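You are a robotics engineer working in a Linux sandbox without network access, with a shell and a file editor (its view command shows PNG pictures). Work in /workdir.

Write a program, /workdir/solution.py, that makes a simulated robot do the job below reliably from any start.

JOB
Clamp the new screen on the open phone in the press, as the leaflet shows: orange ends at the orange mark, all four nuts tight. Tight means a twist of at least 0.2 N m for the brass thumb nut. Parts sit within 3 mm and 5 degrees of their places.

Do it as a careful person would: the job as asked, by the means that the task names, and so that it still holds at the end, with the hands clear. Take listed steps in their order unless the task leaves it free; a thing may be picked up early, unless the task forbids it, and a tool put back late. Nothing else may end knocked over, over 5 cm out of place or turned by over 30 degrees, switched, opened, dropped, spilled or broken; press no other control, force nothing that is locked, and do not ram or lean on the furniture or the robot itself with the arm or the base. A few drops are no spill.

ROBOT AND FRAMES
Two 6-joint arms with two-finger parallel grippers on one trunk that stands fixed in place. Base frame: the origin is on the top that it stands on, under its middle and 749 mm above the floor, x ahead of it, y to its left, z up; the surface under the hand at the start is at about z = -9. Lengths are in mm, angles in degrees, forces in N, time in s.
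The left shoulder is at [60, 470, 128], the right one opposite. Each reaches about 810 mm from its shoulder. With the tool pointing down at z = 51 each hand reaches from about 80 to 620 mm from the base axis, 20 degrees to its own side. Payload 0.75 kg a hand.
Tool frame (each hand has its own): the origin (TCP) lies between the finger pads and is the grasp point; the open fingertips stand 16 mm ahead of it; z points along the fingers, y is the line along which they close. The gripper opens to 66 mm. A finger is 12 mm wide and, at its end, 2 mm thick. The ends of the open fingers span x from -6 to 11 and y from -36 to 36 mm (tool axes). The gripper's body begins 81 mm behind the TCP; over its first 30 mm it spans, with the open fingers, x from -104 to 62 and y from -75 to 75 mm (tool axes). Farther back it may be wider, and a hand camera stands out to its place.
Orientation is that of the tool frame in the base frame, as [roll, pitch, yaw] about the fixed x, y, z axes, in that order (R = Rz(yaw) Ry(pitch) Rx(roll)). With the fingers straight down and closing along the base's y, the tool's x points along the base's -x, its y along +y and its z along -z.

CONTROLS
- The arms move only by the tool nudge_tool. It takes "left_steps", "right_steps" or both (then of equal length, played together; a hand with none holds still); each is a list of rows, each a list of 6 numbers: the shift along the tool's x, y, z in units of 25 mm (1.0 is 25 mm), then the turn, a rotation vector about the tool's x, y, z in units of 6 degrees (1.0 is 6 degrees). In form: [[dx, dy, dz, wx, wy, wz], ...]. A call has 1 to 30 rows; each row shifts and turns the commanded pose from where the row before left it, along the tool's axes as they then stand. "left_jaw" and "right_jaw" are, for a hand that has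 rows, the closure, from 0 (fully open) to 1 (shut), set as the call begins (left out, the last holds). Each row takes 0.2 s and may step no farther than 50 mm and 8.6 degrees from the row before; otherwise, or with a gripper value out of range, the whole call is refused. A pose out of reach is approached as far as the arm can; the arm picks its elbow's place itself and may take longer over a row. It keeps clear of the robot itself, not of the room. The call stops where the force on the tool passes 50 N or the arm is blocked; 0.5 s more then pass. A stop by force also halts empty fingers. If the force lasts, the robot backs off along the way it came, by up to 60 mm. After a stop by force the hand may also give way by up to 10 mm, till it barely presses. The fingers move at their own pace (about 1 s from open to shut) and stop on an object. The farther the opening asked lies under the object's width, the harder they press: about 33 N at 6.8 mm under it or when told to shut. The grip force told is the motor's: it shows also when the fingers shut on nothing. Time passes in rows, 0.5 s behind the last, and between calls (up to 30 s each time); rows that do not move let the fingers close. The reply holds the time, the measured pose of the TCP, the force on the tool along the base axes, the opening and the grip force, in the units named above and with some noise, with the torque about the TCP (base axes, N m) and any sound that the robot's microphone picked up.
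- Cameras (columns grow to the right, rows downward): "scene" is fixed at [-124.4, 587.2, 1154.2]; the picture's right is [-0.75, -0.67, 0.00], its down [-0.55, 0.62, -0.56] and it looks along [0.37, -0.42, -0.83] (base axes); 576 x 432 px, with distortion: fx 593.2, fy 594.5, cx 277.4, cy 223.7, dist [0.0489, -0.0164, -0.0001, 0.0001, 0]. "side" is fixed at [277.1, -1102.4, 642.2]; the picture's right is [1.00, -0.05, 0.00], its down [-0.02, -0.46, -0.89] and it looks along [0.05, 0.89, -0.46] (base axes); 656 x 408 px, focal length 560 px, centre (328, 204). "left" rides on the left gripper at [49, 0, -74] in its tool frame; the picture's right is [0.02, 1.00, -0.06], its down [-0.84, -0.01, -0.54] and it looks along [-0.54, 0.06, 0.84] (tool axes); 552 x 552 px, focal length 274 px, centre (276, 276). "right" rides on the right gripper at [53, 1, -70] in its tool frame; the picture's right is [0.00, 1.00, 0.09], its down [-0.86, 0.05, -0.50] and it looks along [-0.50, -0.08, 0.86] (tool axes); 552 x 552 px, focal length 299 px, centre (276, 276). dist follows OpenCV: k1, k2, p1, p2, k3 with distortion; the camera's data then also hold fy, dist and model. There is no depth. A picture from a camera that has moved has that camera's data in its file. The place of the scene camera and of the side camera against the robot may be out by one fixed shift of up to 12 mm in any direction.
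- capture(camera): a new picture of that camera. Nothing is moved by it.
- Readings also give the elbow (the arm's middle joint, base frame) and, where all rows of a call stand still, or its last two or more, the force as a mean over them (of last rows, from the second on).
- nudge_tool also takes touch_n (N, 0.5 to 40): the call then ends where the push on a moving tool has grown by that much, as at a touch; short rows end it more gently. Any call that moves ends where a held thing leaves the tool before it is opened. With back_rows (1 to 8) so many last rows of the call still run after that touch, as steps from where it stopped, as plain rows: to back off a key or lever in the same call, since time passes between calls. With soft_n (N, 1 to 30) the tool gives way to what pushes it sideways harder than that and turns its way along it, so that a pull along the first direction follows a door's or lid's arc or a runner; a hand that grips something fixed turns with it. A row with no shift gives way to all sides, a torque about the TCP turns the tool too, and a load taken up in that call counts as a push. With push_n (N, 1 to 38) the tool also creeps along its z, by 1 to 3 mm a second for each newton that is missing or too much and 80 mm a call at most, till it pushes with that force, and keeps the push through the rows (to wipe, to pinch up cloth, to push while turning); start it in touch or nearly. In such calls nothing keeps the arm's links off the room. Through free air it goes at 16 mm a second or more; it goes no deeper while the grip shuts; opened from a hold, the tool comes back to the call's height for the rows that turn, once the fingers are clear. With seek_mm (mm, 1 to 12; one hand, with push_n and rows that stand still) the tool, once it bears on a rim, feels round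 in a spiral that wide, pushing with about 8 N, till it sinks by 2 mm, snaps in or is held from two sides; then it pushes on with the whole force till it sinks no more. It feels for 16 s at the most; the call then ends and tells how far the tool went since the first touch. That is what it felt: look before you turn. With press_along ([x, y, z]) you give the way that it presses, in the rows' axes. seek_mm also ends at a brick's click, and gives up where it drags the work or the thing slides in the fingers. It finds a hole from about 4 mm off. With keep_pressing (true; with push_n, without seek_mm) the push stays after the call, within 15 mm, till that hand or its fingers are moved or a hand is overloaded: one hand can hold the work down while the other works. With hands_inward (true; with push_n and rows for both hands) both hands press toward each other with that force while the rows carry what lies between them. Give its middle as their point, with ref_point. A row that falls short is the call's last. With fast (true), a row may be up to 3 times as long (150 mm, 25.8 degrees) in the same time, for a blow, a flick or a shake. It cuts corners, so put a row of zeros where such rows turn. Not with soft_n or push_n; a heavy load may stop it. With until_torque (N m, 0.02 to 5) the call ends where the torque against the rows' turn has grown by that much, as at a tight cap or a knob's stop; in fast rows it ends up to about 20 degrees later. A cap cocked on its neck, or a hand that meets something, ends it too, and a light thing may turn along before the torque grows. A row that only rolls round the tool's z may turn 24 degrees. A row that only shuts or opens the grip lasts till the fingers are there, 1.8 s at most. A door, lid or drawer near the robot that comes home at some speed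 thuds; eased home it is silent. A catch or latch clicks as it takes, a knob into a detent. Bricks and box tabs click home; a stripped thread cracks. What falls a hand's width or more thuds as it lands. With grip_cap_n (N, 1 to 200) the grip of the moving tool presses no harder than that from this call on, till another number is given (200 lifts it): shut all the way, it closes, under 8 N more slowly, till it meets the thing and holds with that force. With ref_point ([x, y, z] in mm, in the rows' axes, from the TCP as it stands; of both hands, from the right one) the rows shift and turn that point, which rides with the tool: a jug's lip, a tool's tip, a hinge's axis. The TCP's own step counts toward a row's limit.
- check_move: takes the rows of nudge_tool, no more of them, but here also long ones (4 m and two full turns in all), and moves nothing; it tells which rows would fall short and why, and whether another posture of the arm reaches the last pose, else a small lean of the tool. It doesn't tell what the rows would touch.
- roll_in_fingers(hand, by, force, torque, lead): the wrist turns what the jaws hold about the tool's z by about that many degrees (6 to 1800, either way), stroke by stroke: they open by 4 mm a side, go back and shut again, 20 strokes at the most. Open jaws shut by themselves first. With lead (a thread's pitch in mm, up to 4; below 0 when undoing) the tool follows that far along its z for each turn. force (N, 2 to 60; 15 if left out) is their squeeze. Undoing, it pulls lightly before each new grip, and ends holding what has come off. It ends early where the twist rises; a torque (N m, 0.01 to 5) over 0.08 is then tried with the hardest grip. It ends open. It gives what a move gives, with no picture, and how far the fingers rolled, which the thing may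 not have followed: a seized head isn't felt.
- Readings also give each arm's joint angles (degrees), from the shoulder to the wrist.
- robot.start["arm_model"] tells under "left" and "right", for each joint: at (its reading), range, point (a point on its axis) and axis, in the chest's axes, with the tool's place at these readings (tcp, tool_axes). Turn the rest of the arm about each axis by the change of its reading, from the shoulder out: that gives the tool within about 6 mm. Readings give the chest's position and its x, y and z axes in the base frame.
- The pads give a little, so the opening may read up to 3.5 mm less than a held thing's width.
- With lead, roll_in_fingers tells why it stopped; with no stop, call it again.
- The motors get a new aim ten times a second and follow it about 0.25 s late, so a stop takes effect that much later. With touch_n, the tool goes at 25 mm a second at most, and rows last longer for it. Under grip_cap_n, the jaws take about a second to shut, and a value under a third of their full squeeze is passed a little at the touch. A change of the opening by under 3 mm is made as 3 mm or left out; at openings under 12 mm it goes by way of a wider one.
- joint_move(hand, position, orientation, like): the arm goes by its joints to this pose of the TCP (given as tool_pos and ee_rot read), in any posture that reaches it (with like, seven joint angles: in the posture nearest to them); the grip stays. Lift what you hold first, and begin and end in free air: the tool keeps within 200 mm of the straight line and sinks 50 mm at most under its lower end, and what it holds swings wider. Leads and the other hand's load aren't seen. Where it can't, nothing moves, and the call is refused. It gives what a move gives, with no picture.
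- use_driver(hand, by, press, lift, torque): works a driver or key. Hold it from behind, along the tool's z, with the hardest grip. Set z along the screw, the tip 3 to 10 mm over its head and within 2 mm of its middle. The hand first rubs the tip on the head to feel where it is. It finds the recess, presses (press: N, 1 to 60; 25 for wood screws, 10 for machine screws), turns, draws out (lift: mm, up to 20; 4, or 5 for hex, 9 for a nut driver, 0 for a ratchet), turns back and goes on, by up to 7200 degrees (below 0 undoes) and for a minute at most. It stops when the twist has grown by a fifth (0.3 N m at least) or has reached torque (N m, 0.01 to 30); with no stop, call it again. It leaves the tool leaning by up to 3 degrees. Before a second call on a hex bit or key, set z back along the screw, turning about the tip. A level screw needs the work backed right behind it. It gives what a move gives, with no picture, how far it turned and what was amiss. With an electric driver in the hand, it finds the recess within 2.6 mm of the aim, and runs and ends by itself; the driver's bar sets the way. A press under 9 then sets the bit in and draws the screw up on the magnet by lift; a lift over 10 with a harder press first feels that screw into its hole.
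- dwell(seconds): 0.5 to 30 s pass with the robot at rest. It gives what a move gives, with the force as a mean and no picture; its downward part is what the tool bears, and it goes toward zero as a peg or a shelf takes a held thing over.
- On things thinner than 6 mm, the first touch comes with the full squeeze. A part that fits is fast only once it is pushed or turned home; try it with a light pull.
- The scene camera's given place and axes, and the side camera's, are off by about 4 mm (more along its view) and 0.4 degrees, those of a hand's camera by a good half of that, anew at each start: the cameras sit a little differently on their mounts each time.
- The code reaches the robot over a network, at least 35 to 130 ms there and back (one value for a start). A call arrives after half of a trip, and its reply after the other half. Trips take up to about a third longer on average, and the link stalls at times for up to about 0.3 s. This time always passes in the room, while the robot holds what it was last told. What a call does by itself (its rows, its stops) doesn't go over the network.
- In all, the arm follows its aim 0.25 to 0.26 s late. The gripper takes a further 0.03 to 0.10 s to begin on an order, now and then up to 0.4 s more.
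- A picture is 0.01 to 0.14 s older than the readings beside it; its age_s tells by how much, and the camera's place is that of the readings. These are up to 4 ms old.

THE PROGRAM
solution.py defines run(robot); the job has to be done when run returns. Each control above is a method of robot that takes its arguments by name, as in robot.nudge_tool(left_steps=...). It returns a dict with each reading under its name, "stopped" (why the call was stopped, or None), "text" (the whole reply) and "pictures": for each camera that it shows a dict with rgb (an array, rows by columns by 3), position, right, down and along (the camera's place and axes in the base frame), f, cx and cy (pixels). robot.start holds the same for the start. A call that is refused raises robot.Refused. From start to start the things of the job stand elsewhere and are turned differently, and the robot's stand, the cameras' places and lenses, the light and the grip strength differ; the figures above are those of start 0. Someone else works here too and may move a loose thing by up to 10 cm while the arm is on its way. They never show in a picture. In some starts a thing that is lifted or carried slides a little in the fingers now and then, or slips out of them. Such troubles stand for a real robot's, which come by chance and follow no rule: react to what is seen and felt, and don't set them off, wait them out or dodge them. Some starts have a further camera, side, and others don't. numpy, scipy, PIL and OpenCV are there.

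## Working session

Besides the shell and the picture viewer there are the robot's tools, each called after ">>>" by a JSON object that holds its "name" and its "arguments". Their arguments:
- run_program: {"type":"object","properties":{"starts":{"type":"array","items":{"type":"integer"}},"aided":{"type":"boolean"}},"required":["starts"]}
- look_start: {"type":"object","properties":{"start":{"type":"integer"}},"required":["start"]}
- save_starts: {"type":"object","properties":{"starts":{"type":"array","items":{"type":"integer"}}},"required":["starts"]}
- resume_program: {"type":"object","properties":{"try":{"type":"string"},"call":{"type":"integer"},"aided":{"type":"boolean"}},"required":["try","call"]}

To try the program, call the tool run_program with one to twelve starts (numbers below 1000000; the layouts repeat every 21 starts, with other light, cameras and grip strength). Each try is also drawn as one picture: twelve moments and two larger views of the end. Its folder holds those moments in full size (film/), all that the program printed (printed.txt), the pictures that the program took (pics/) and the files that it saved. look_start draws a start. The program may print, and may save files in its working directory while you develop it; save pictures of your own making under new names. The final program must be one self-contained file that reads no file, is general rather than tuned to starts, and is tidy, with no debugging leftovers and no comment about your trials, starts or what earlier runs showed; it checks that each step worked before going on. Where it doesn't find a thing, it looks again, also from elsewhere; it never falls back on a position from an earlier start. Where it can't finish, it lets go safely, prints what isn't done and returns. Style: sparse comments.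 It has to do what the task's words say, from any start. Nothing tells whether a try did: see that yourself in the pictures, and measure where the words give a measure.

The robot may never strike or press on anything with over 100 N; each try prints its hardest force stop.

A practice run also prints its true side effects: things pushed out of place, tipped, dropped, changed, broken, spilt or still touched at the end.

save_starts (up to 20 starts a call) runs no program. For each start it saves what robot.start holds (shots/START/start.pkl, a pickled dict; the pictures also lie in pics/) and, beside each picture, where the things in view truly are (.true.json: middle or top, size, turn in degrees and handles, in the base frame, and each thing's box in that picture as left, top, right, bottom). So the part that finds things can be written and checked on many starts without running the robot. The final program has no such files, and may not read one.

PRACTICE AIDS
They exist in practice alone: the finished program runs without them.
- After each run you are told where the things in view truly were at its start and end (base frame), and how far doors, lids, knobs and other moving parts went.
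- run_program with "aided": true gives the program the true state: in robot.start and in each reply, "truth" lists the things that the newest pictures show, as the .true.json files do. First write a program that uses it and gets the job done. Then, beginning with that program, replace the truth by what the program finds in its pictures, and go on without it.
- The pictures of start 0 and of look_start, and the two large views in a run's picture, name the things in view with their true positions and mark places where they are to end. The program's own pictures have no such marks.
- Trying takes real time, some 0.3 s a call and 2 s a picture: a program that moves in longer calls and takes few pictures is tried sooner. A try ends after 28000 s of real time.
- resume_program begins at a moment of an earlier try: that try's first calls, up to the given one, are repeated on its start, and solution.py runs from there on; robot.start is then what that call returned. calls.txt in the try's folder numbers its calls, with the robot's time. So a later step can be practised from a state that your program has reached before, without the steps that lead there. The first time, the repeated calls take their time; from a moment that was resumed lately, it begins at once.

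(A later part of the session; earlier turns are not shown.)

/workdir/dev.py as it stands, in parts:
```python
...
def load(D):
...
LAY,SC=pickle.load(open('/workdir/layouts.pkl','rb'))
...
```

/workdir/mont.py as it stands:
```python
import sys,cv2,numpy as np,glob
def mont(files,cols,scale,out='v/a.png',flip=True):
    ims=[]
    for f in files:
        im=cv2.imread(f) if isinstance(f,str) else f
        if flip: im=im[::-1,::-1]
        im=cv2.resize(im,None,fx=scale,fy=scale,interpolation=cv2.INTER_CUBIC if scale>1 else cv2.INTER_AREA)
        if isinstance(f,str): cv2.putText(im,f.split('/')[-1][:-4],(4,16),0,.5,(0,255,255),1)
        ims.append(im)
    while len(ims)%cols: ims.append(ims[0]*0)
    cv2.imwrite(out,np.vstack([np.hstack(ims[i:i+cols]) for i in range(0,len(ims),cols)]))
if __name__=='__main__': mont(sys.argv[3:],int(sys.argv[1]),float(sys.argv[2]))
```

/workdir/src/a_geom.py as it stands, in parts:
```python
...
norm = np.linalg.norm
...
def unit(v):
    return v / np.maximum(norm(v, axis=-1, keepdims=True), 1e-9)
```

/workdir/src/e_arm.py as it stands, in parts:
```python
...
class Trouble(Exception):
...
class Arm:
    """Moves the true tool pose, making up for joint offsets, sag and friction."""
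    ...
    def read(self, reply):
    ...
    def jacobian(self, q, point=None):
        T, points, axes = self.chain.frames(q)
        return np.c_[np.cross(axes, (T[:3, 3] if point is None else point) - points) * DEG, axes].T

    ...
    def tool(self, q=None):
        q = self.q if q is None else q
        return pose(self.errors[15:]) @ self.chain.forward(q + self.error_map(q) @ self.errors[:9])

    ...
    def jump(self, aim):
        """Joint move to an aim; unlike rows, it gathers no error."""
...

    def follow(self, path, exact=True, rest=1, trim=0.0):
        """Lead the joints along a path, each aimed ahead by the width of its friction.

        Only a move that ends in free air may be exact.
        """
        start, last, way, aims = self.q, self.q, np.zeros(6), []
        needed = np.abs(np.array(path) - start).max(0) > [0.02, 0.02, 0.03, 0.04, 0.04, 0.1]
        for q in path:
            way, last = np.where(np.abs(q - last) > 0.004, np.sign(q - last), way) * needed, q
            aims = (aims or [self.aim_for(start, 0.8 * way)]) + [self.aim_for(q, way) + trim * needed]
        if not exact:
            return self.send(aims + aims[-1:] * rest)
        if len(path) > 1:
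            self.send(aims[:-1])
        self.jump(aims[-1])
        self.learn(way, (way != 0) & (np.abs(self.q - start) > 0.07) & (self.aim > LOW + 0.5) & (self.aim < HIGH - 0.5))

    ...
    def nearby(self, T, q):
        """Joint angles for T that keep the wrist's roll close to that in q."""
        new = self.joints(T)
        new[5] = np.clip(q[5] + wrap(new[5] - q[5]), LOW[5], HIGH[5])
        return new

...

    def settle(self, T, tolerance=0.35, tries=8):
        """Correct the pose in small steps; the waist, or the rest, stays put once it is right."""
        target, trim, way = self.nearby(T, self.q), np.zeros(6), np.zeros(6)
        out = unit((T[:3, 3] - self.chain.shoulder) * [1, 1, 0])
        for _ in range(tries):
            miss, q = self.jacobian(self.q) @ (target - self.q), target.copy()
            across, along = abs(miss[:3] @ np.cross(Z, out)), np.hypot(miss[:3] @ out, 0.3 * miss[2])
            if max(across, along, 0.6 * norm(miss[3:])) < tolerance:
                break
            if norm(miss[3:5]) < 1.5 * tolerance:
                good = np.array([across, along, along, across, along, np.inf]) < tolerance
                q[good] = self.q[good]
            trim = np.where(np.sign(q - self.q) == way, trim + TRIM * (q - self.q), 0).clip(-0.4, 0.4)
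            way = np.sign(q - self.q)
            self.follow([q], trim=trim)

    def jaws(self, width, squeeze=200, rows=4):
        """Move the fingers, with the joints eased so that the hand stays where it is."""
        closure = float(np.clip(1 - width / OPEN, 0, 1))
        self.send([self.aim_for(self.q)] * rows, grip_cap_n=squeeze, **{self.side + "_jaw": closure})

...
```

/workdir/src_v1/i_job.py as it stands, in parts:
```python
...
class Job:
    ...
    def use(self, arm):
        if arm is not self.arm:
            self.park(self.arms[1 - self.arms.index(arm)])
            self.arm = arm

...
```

```bash
cd /workdir && head -45 runs/018_start1/out.txt | cut -c1-230; tail -5 runs/018_start*/out.txt | cut -c1-200; cat runs/018*/out.txt | grep '|' | awk '{n[$2]++; s[$2]+=$3; f[$2]+=($3==8)} END{for(k in n) print k,n[k],s[k]/n[k],f[k]}'
```

```text
[12] 0 4 60 [-0.01  1.65  0.2 ] [-0.38  1.11 -1.6 ] | [0.5 0.2 2.1] [0.6 0.4 1. ] [-0.3  0.3  0.8] [-0.   0.3  0.8]
[24] 0.5 8 74 [ 0.88  1.44 -0.7 ] [-0.25  1.4   0.9 ] | [-0.1  1.4  0.8] [-1.2  0.4  0.7] [0.7 0.4 0.7] [-0.8  0.6 -1.2] [ 0.3 -0.5  0.6] [ 0.7 -0.5  0.9] [-0.2 -0.4 -0.6] [-0.3 -0.3 -1.4]
[36] 1 8 83 [-0.2   1.02 -1.71] [0.44 0.91 0.91] | [-0.4  0.4 -1. ] [-0.8  0.6  0.5] [ 1.  -0.7  0.1] [ 0.6 -1.5 -0.2] [-0.6 -0.6  0.6] [-0.4  1.2 -1.6] [-0.6  1.2  0.1] [ 1.8 -0.4  0.9]
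[41] 0 1 114 [ 0.06  0.18 -0.4 ] [-0.02 -0.03  0.01] | [ 0.3 -0.3  0.1]
[51] 0.5 6 98 [-0.52 -0.47  0.11] [0.35 0.06 0.4 ] | [ 0.3  1.5 -0.4] [-0.1 -0.6  0.6] [ 0.5 -0.5  0.5] [ 0.2 -0.5  0.5] [-0.5  0.2  0.5] [0.2 0.  0.3]
[63] 1 8 84 [0.04 0.5  0.8 ] [-0.15 -0.97  0.69] | [-0.1 -0.8 -0.8] [-0.7 -0.1 -1.1] [ 0.4  0.  -0.4] [-1.4 -0.3 -0.1] [ 0.9 -0.5  0.6] [ 0.  -0.4  0.1] [-0.8  0.1  0.3] [ 0.8 -0.1  0.1]
[68] 0 1 96 [ 0.25 -0.25  0.4 ] [-0.27 -0.05  0.3 ] | [0.3 0.3 0.2]
[74] 0.5 2 104 [0.1  0.28 0.1 ] [0.58 0.16 0.5 ] | [0.4 0.2 0.4] [ 0.3 -0.1  0.2]
[81] 1 3 76 [ 0.46  0.05 -0.69] [-0.31 -0.11  0.4 ] | [ 0.2 -0.4 -0.6] [ 0.4  0.2 -0.6] [-0.1  0.2 -0.5]
[86] 0 1 77 [ 2.12 -0.27 -0.29] [ 0.46 -0.46  0.6 ] | [ 0.2 -0.1  0.3]
[95] 0.5 5 100 [-0.21 -0.68 -0.2 ] [-0.22 -0.41  0.21] | [-0.5 -0.1 -0.5] [-0.1 -0.5 -0.4] [ 0.8 -0.5  0.3] [0.2 0.6 0.2] [0.1 0.2 0.3]
[100] 1 1 53 [1.49 0.89 0.1 ] [-1.01  0.44  5.91] | [-0.3  0.2  0.5]
[110] 0 6 97 [-0.33 -1.08  0.01] [ 0.25 -0.95  0.01] | [ 0.3 -0.7 -0.3] [ 0.4 -0.1 -0.1] [ 0.3 -0.6 -0.1] [ 0.6 -0.2  0.1] [ 0.8 -0.2  0.1] [-0.2 -0.  -0.1]
[122] 0.5 8 94 [ 0.19  0.93 -0.4 ] [-0.39  0.75  0.5 ] | [-0.2 -0.4 -0.2] [-0.  -0.4 -0.2] [-0.2 -0.4 -0.2] [-0.1 -0.4 -0.2] [-0.1 -0.4 -0.2] [-0.1 -0.4 -0.2] [-0.1 -0.4 -0.2] [-0.1 -0.4 -0.2]
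[133] 1 7 66 [ 2.85  0.78 -0.51] [-0.29  0.55  0.3 ] | [-0.2  0.8  1.2] [ 0.9 -0.6 -0.9] [-0.1 -0.7  1.5] [-0.  -0.4 -1.4] [-0.8  0.7 -0.4] [ 0.6 -0.1  0.2] [-0.2 -0.1 -0.7]
[140] 0 3 56 [-0.39 -0.6   0.29] [-0.16  0.95 -0.7 ] | [-1.1  0.6 -0.2] [ 0.5 -0.1  1.7] [-0.2  0.1  0.5]
[149] 0.5 5 84 [ 0.26 -0.53  0.3 ] [ 0.08 -0.39  0.9 ] | [ 0.4 -0.8 -0.5] [-0.1 -0.6 -0.3] [-0.8  0.6 -0.3] [ 0.6  0.2 -0.2] [ 0.1  0.  -0.1]
[156] 1 3 100 [0.31 0.56 0.  ] [-0.08 -0.13 -0.28] | [-0.4 -0.2  0.2] [ 0.4 -0.7 -0.3] [-0.2  0.  -0.4]
[168] 0 8 108 [-0.09  0.65  0.19] [-0.13 -0.07  0.2 ] | [ 1.1 -0.4  0.1] [-0.6 -0.5  0.3] [ 0.6 -0.6  0.2] [ 0.1 -0.5 -0. ] [ 0.1 -0.5 -0. ] [ 0.3 -0.5 -0. ] [ 0.3 -0.5 -0. ] [ 0.3 -0.5 -0. ]
[174] 0.5 2 96 [-0.59 -0.61  0.4 ] [ 0.01 -0.23 -0.2 ] | [ 0.5 -0.6  0.6] [0.  0.1 0.7]
[184] 1 6 70 [0.56 0.34 0.4 ] [-0.26  0.6   0.51] | [0.4 0.4 0.1] [ 0.5  0.5 -0.1] [-0.7 -0.6 -0.2] [-0.3 -0.9 -0.3] [-1.6  0.5 -0.2] [-0.1  0.1 -0.3]
[189] 0 1 108 [-1.75 -0.18  0.6 ] [ 0.13 -0.09  0.71] | [ 0.1 -0.3  0.3]
[201] 0.5 8 118 [-0.01  0.61  0.4 ] [0.25 0.42 0.3 ] | [ 0.4  0.8 -0.2] [-0.5 -0.5 -0.2] [-0.2 -0.5  0. ] [-0.2  0.8  0.1] [-0.5 -0.5 -0.1] [ 0.5 -0.6  0.7] [0.1 0.4 0.4] [-0.3  0.2  0.3]
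[207] 1 2 102 [ 2.84 -1.73  1.3 ] [-0.02 -0.08  0.29] | [-0.5 -0.6 -0.9] [ 0.1 -0.1 -0.4]
[212] 0 1 66 [ 0.42  0.75 -1.89] [ 0.11  0.65 -2.2 ] | [0.  0.3 0.6]
[219] 0.5 3 120 [ 0.55  0.4  -0.5 ] [0.21 0.19 0.59] | [ 0.7 -0.1 -0.1] [-0.3 -0.2 -1.1] [ 0.1 -0.3  0. ]
[228] 1 5 55 [ 0.79  0.48 -0.59] [-0.19  0.26  0.3 ] | [-0.1  0.5 -2. ] [-0.4  0.1 -0.9] [0.8 0.3 1.5] [-0.4  0.4  1.5] [-0.3  0.1  0.5]
[233] 0 1 60 [-1.85  0.3  -1.69] [ 0.23 -0.1   0.91] | [-0.2  0.2 -0.5]
[238] 0.5 1 109 [ 0.51 -0.52  0.3 ] [ 0.01 -0.3   0.51] | [-0.1 -0.1  0.5]
[246] 1 4 83 [ 0.1   0.15 -0.  ] [0.08 0.16 1.1 ] | [-0.   0.4 -0.5] [-0.6  0.5 -0.4] [-0.5 -0.7 -0.4] [0.1 0.2 0.3]
[255] 0 5 108 [-1.38 -0.31  0.4 ] [-0.14 -0.23 -0.1 ] | [-0.7 -0.5 -1.4] [ 0.3 -0.  -0.6] [ 0.3 -0.6  0.2] [ 0.9 -0.3  0.2] [-0.3 -0.   0.4]
[260] 0.5 1 79 [-0.11  0.91  0.4 ] [-0.37  0.8   0.5 ] | [ 0.2 -0.1  0.7]
[265] 1 1 87 [-0.31  0.8   0.3 ] [0.19 0.83 0.6 ] | [ 0.2  0.2 -0.5]
[270] 0 1 66 [-0.45 -0.23 -0.09] [-0.09 -0.53  0.8 ] | [-0.2 -0.1 -0.3]
[276] 0.5 2 104 [ 0.14 -0.4  -0.29] [ 0.44 -0.31  0.8 ] | [ 0.1  0.6 -0.6] [ 0.3  0.2 -0.6]
[283] 1 3 89 [-0.5  -0.92 -1.  ] [ 0.02 -1.07  1.  ] | [-0.1 -0.8 -0.2] [-1.   0.6 -0.9] [ 0.2  0.3 -0.2]
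[288] 0 1 102 [-0.89 -0.29 -0.71] [ 0.02 -0.14  0.41] | [ 0.1  0.1 -0.4]
[295] 0.5 3 70 [ 0.16 -0.8  -0.39] [-0.03 -0.69  0.4 ] | [-0.1 -1.1 -0.1] [ 0.2 -0.6 -0.2] [-0.3 -0.1 -0.3]
[300] 1 1 109 [-0.4   0.37 -1.2 ] [0.19 0.29 0.  ] | [ 0.  -0.2  0.4]
[305] 0 1 98 [ 0.16 -0.92 -0.4 ] [ 0.25 -0.21  0.51] | [ 0.2  0.2 -0.4]
[312] 0.5 3 65 [ 1.41 -1.11  0.5 ] [0.28 0.03 0.41] | [-0.   0.7  0.1] [-1.4 -0.   0.8] [-0.2 -0.   0.2]
[317] 1 1 122 [0.43 0.05 1.11] [0.21 0.12 0.71] | [ 0.3 -0.3 -0.4]
[323] 0 2 87 [-0.47 -0.62 -1.2 ] [ 0.07 -0.37 -0.1 ] | [-0.4  0.1 -1. ] [ 0.  -0.   0.3]
[327] 0.5 0 109 [-0.13  0.   -0.31] [0.   0.01 0.09] |
[338] 1 7 90 [2.12 1.01 1.91] [-0.33  0.84  0.2 ] | [-0.2  1.1 -0.2] [-0.4 -0.9 -0.2] [-0.9 -1.   0.1] [1.7 0.5 0.1] [-0.9  0.5  0.4] [-0.4  0.2 -0.1] [-0.2  0.1 -0.1]
0.5 50 3.46 10
0 50 2.94 8
1 50 4.04 8tail: option used in invalid context -- 5
```

```bash
cd /workdir && cat > t8.py <<'E'
from dev import *
import matplotlib;matplotlib.use('Agg');import matplotlib.pyplot as P
E
python3 -c "import matplotlib" 2>&1; cat > t8.py <<'E'
from dev import *
for D in sorted(glob.glob('runs/018*')):
    r,calls=load(D);a=Arm(r,'right');M=[m for m in pickle.load(open(D+'/moves.pkl','rb')) if m['side']=='right']
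    print(M[-1]['slack'].reshape(3,6))
    for m in M[60:100]: print(m['n'],*['%8.3f %8.3f %6.3f |'%(m['aim'][j],m['q'][j],m['q'][j]-m['aim'][j]) for j in (0,1,2,4)])
    for j in (0,1,2,4):
        ms=[m for m in M if abs(m['q'][j]-m['start'][j])>.05 and m['n']==1];w=np.array([np.sign(m['q'][j]-m['start'][j]) for m in ms]);L=np.array([m['loads'][j] for m in ms])
        A=np.c_[w*0+1,w,L,w*abs(L)];b=np.array([m['q'][j]-m['aim'][j] for m in ms]);e=b-A@np.linalg.lstsq(A,b,rcond=None)[0];x=np.array([m['aim'][j] for m in ms])
        per=1/np.arange(1,30,.0005);S=abs(np.exp(2j*np.pi*x[None]/per[:,None])@e)/len(e)/e.std();i=S.argmax();print(j,len(e),e.std(),per[i],S[i],np.percentile(S,99.9))
E
OMP_NUM_THREADS=1 python3 t8.py
```

```text
Traceback (most recent call last):
  File "<string>", line 1, in <module>
    import matplotlib
ModuleNotFoundError: No module named 'matplotlib'
[[0.   1.15 0.56 0.62 0.46 0.  ]
 [0.3  0.16 0.25 0.04 0.09 0.24]
 [0.   0.52 0.19 0.   0.1  0.  ]]
3   58.861   58.814 -0.047 |   22.836   23.284  0.448 |   77.032   77.030 -0.002 |   79.492   79.599  0.107 |
1   59.148   58.851 -0.296 |   22.986   23.436  0.450 |   77.003   77.041  0.039 |   79.383   79.502  0.119 |
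17   39.036   39.161  0.125 |    4.945    6.297  1.352 |   96.920   97.226  0.306 |   76.481   76.351 -0.130 |
3   39.609   39.331 -0.278 |    7.323    7.405  0.082 |  100.070  100.435  0.364 |   72.125   71.896 -0.229 |
1   39.687   39.355 -0.333 |    7.400    7.763  0.363 |   99.336  100.297  0.961 |   72.085   72.136  0.051 |
1   39.355   39.370  0.016 |    6.219    7.760  1.540 |   99.748  100.279  0.531 |   71.954   72.069  0.115 |
1   39.687   39.367 -0.320 |    6.875    7.683  0.808 |   99.738  100.242  0.505 |   72.070   71.863 -0.207 |
1   39.703   39.482 -0.222 |    6.809    7.675  0.867 |  100.172  100.273  0.101 |   72.082   71.992 -0.091 |
1   39.114   39.435  0.321 |    6.791    7.665  0.874 |   99.731  100.268  0.537 |   71.991   72.028  0.037 |
10   54.478   54.273 -0.205 |   37.714   38.299  0.585 |   46.367   47.254  0.887 |   94.451   94.068 -0.383 |
4   53.910   54.272  0.362 |   35.829   37.237  1.408 |   52.273   52.612  0.340 |   89.531   89.678  0.147 |
1   54.272   54.286  0.014 |   37.325   37.519  0.194 |   52.706   53.335  0.628 |   89.234   88.875 -0.359 |
10   69.407   68.916 -0.491 |    7.173    8.804  1.631 |   93.890   93.833 -0.058 |   77.242   77.656  0.414 |
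4   69.413   68.971 -0.442 |    9.526   10.102  0.576 |   97.052   96.793 -0.259 |   72.923   73.459  0.536 |
1   69.493   69.197 -0.296 |    8.353    9.926  1.574 |   97.203   97.296  0.093 |   72.734   72.768  0.034 |
1   69.204   69.224  0.020 |    9.009    9.883  0.874 |   96.763   97.317  0.554 |   72.768   72.705 -0.063 |
1   69.224   69.209 -0.015 |    8.954    9.876  0.922 |   96.782   97.327  0.545 |   72.896   72.703 -0.193 |
1   69.204   69.208  0.004 |    8.959    9.853  0.894 |   96.794   97.319  0.525 |   72.702   72.627 -0.075 |
1   69.208   69.216  0.008 |    8.954    9.873  0.919 |   96.782   97.292  0.511 |   72.896   72.614 -0.281 |
1   69.216   69.224  0.008 |    8.954    9.898  0.944 |   96.782   97.297  0.515 |   72.896   72.901  0.005 |
6   63.329   63.748  0.420 |   11.139   11.510  0.371 |   89.182   90.178  0.996 |   78.454   78.294 -0.161 |
3   63.323   63.718  0.394 |   12.216   12.468  0.252 |   93.229   93.366  0.137 |   74.022   74.180  0.158 |
1   63.718   63.677 -0.041 |   12.227   12.571  0.344 |   93.419   93.556  0.137 |   73.824   73.918  0.094 |
1   64.021   63.672 -0.350 |   11.608   12.585  0.977 |   93.019   93.536  0.518 |   73.919   73.909 -0.009 |
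1   64.049   63.677 -0.373 |   11.621   12.571  0.950 |   92.999   93.556  0.557 |   73.910   73.918  0.009 |
1   64.075   63.682 -0.393 |   11.608   12.580  0.972 |   93.019   93.543  0.524 |   73.919   73.912 -0.006 |
1   64.098   63.682 -0.416 |   11.617   12.580  0.963 |   93.005   93.543  0.537 |   73.913   73.912 -0.000 |
1   64.120   63.682 -0.439 |   11.617   12.580  0.963 |   93.005   93.543  0.537 |   73.913   73.912 -0.000 |
1   64.143   63.682 -0.462 |   11.617   12.580  0.963 |   93.005   93.543  0.537 |   73.913   73.912 -0.000 |
1   64.166   63.682 -0.485 |   11.617   12.580  0.963 |   93.005   93.543  0.537 |   73.913   73.912 -0.000 |
10   61.482   61.873  0.391 |   29.152   30.250  1.098 |   61.225   61.269  0.045 |   88.243   88.397  0.154 |
3   61.481   61.882  0.401 |   28.017   30.154  2.136 |   66.032   65.871 -0.161 |   83.737   84.236  0.498 |
1   61.450   61.871  0.421 |   28.109   30.139  2.030 |   66.070   65.915 -0.155 |   83.603   84.085  0.483 |
1   61.324   61.590  0.267 |   28.080   30.180  2.099 |   66.349   66.251 -0.099 |   83.212   83.357  0.145 |
1   62.042   61.560 -0.482 |   28.010   30.067  2.057 |   65.218   65.979  0.760 |   83.792   83.979  0.187 |
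1   62.228   61.817 -0.411 |   29.626   30.098  0.472 |   66.073   66.484  0.411 |   83.606   83.368 -0.238 |
1   61.438   61.812  0.374 |   28.872   30.029  1.157 |   65.221   66.406  1.185 |   83.785   83.676 -0.110 |
1   61.371   61.698  0.327 |   29.724   30.160  0.436 |   64.997   66.071  1.074 |   83.697   83.671 -0.026 |
1   61.698   61.707  0.009 |   28.120   30.128  2.008 |   66.070   66.296  0.226 |   83.697   83.640 -0.057 |
11   58.141   58.411  0.271 |   35.686   36.163  0.477 |   49.975   50.984  1.010 |   92.915   92.916  0.001 |
0 62 0.12877068418982726 0.06042296072508178 0.27773637519586303 0.25588654233839436
1 92 0.32518603297830534 0.5775339301184214 0.29933827053318224 0.2598217129822254
2 137 0.2663009310751991 0.0437502734392136 0.24162225134406315 0.2261264299023243
4 199 0.1656834897587776 0.04379625979941774 0.19907549274122632 0.1838327117645902
[[0.   1.14 0.58 0.62 0.46 0.  ]
 [0.3  0.17 0.26 0.01 0.09 0.26]
 [0.   0.54 0.22 0.   0.1  0.  ]]
1   58.578   58.949  0.371 |   22.364   23.489  1.125 |   76.407   77.016  0.609 |   79.568   79.686  0.118 |
17   39.045   39.235  0.190 |    4.945    6.344  1.398 |   96.946   97.243  0.297 |   76.484   76.529  0.045 |
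3   39.603   39.253 -0.350 |    7.332    7.711  0.379 |  100.087  100.062 -0.025 |   72.125   72.288  0.162 |
1   39.677   39.302 -0.375 |    6.808    7.701  0.893 |  100.192  100.217  0.025 |   71.949   72.098  0.149 |
1   39.726   39.296 -0.429 |    6.816    7.697  0.881 |   99.640  100.221  0.581 |   72.098   72.162  0.064 |
10   54.470   54.268 -0.202 |   37.722   38.103  0.381 |   46.271   47.543  1.272 |   94.457   94.116 -0.341 |
4   53.917   54.206  0.289 |   37.476   37.895  0.419 |   52.289   52.423  0.133 |   89.530   89.595  0.065 |
1   54.206   54.206 -0.001 |   35.687   37.907  2.219 |   52.726   52.459 -0.267 |   89.233   89.650  0.417 |
1   54.206   54.198 -0.008 |   35.638   37.692  2.055 |   53.100   53.298  0.198 |   88.892   88.915  0.023 |
1   54.513   54.208 -0.305 |   37.353   37.973  0.620 |   51.740   52.609  0.869 |   89.385   89.486  0.100 |
10   69.399   69.200 -0.199 |    7.164    8.879  1.715 |   93.907   93.830 -0.077 |   77.240   77.513  0.272 |
3   68.853   69.054  0.202 |    9.536    9.964  0.428 |   97.072   96.945 -0.127 |   72.923   73.230  0.306 |
1   69.471   69.150 -0.321 |    8.336    9.976  1.640 |   97.225   97.208 -0.017 |   72.735   72.979  0.243 |
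6   63.349   63.549  0.200 |   11.152   11.580  0.428 |   89.079   89.983  0.904 |   78.457   78.491  0.035 |
4   63.884   63.610 -0.274 |   12.231   12.586  0.355 |   93.251   93.217 -0.034 |   74.021   74.285  0.264 |
1   63.994   63.622 -0.372 |   10.956   12.613  1.657 |   93.443   93.298 -0.145 |   73.822   74.071  0.249 |
1   64.047   63.809 -0.238 |   10.928   12.535  1.607 |   93.565   93.529 -0.036 |   73.740   74.097  0.357 |
1   63.462   63.799  0.337 |   12.237   12.599  0.361 |   92.963   93.515  0.552 |   73.644   73.861  0.217 |
1   63.426   63.660  0.234 |   11.634   12.678  1.044 |   92.949   93.481  0.533 |   73.861   73.833 -0.028 |
1   63.993   63.669 -0.324 |   10.959   12.501  1.542 |   93.453   93.695  0.242 |   73.998   73.855 -0.142 |
1   64.022   63.661 -0.361 |   12.238   12.500  0.262 |   92.474   93.716  1.241 |   74.023   73.760 -0.263 |
1   64.055   63.661 -0.395 |   12.269   12.500  0.232 |   92.381   93.716  1.334 |   74.099   73.760 -0.339 |
1   64.089   63.747 -0.341 |   12.299   12.512  0.213 |   92.289   93.462  1.173 |   74.173   73.823 -0.350 |
9   61.509   61.730  0.221 |   29.168   29.407  0.239 |   61.124   62.503  1.380 |   88.249   87.982 -0.267 |
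4   62.044   61.701 -0.343 |   29.570   30.014  0.444 |   66.057   66.104  0.047 |   83.740   83.951  0.212 |
1   62.014   61.714 -0.300 |   29.664   30.219  0.555 |   66.096   66.223  0.126 |   83.607   83.799  0.193 |
1   61.714   61.698 -0.016 |   28.096   30.253  2.157 |   65.105   65.855  0.750 |   83.504   83.777  0.273 |
1   61.698   61.743  0.045 |   27.954   29.976  2.022 |   66.088   66.149  0.061 |   83.424   83.433  0.009 |
1   61.745   61.726 -0.019 |   29.650   30.126  0.476 |   66.135   66.360  0.225 |   83.785   83.842  0.056 |
1   61.726   61.728  0.002 |   28.876   30.264  1.387 |   65.114   65.784  0.670 |   83.623   84.019  0.396 |
1   61.728   61.733  0.005 |   27.953   30.257  2.304 |   66.072   65.697 -0.376 |   83.301   83.767  0.466 |
1   61.733   61.765  0.032 |   27.805   29.909  2.103 |   66.477   66.491  0.014 |   83.229   83.444  0.215 |
10   58.179   58.506  0.327 |   35.701   36.104  0.402 |   49.885   51.087  1.202 |   92.907   92.565 -0.342 |
4   58.178   58.506  0.328 |   35.643   36.310  0.667 |   55.535   55.520 -0.016 |   88.120   88.405  0.285 |
1   58.171   58.489  0.318 |   34.985   36.326  1.341 |   54.927   55.284  0.356 |   88.407   88.877  0.470 |
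1   58.170   58.457  0.287 |   33.967   36.186  2.219 |   55.808   55.700 -0.108 |   87.890   88.110  0.220 |
1   58.457   58.442 -0.015 |   33.972   36.139  2.167 |   55.811   55.741 -0.069 |   87.890   88.089  0.198 |
14   65.250   64.919 -0.331 |   16.479   18.163  1.684 |   80.201   80.305  0.104 |   81.369   81.383  0.014 |
4   65.252   64.997 -0.255 |   18.722   19.092  0.370 |   83.538   83.656  0.118 |   77.161   77.192  0.031 |
1   65.345   65.042 -0.303 |   18.018   19.115  1.097 |   83.083   83.623  0.540 |   77.191   77.328  0.136 |
0 58 0.06910569862777761 0.04442963456626037 0.3712264766410403 0.3217182142500772
1 117 0.2701524578967614 0.04408004936965993 0.23868461141884637 0.22456529548490814
2 138 0.2665997283756421 0.21540118470653452 0.2543840377722825 0.2251988731660402
4 179 0.15824745088249972 0.04776575672900599 0.1894076761761335 0.18175548328092977
```

```bash
cd /workdir && python3 - <<'E'
s=open('src/e_arm.py').read()
a=s.index('    def settle(self');b=s.index('    def jaws(')
s=s[:a]+'''    def settle(self, T, tolerance=0.35, tries=10, height=0.3):
        """Correct the pose in small steps; the waist, or the rest, stays put once it is right."""
        target, out = self.nearby(T, self.q), unit((T[:3, 3] - self.chain.shoulder) * [1, 1, 0])
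        for k in range(tries):
            miss, q = self.jacobian(self.q) @ (target - self.q) / (tolerance + 0.03 * k), target.copy()
            across, along = abs(miss[:3] @ np.cross(Z, out)), np.hypot(miss[:3] @ out, height * miss[2])
            if max(across, along, 0.6 * norm(miss[3:])) < 1:
                break
            if norm(miss[3:5]) < 1.5:
                good = np.array([across, along, along, across, along, 1]) < 1
                q[good] = self.q[good]
            self.follow([q], dither=0.07 * (-1) ** k)

'''+s[b:]
s=s.replace("def follow(self, path, exact=True, rest=1, trim=0.0):","def follow(self, path, exact=True, rest=1, dither=0.0):").replace(" + trim * needed]","]")
s=s.replace("        Only a move that ends in free air may be exact.\n","        Only a move that ends in free air may be exact. The motors ignore tiny changes of aim, hence the dither.\n")
s=s.replace('''        self.jump(aims[-1])
''','''        self.jump(aims[-1] + dither * np.eye(6)[1])
        if norm((self.tool() - self.tool(last))[:3, 3]) > 10:
            self.aim = None
            raise Trouble(f"something is in the {self.side} arm's way")
''')
open('src/e_arm.py','w').write(s)
E
OMP_NUM_THREADS=1 python3 - <<'E'
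from dev import *
import json
print(set(t['name'] for k in range(21) for t in LAY[k]))
for k in range(21):
    ts={}
    for f in glob.glob(f'shots/{k}/**/*.true.json',recursive=True)+glob.glob(f'shots/{k+21}/**/*.true.json',recursive=True):
        j=json.load(open(f));j=j if isinstance(j,list) else j.get('things',j)
        for t in j: ts[t['name']]=t
    print(k,[(n[:12],t['centre'],t['size'],t['yaw']) for n,t in ts.items() if n not in [u['name'] for u in LAY[k]] and 'centre' in t and -420<t['centre'][1]<600 and t['size'][2]>35])
E
```

```text
{'green rubber pad', 'open phone body', 'new screen', 'red bed block', 'blue end nest', 'brass thumb nut', 'pressure plate', 'black cross bar', 'press base'}
0 [('leaflet', [643.0, -13.0, 132.0], [447.0, 205.0, 283.0], -85.0)]
1 [('leaflet', [570.0, 145.0, 129.0], [428.0, 196.0, 270.0], -78.0)]
2 [('leaflet', [588.0, -30.0, 135.0], [439.0, 201.0, 277.0], -91.0)]
3 [('leaflet', [639.0, 25.0, 132.0], [432.0, 198.0, 273.0], -90.0)]
4 [('leaflet', [630.0, -18.0, 123.0], [397.0, 182.0, 251.0], -96.0)]
5 [('leaflet', [620.0, 51.0, 115.0], [395.0, 181.0, 249.0], -84.0)]
6 [('frame glue c', [584.0, 320.0, 60.0], [139.0, 98.0, 76.0], -30.0), ('leaflet', [579.0, -55.0, 133.0], [453.0, 208.0, 286.0], -94.0)]
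7 [('frame glue c', [651.0, 336.0, 41.0], [141.0, 92.0, 72.0], -64.0), ('leaflet', [633.0, 14.0, 130.0], [426.0, 195.0, 269.0], -90.0)]
8 []
9 [('leaflet', [603.0, 33.0, 142.0], [453.0, 208.0, 286.0], -88.0)]
10 [('frame glue c', [613.0, 385.0, 45.0], [154.0, 92.0, 70.0], -31.0)]
11 [('leaflet', [608.0, -3.0, 137.0], [443.0, 203.0, 280.0], -92.0)]
12 [('leaflet', [579.0, 12.0, 123.0], [413.0, 190.0, 261.0], -89.0)]
13 [('leaflet', [645.0, -7.0, 131.0], [425.0, 195.0, 268.0], -99.0)]
14 [('leaflet', [613.0, 59.0, 121.0], [409.0, 187.0, 258.0], -87.0)]
15 []
16 [('leaflet', [638.0, -5.0, 130.0], [422.0, 194.0, 267.0], -87.0), ('frame glue c', [615.0, 465.0, 69.0], [144.0, 90.0, 68.0], -111.0)]
17 [('frame glue c', [587.0, 462.0, 37.0], [146.0, 90.0, 69.0], -105.0)]
18 [('leaflet', [644.0, -4.0, 135.0], [429.0, 197.0, 271.0], -87.0)]
19 [('frame glue c', [515.0, 430.0, 33.0], [141.0, 96.0, 74.0], -58.0)]
20 [('leaflet', [629.0, -25.0, 134.0], [449.0, 206.0, 284.0], -88.0)]
```

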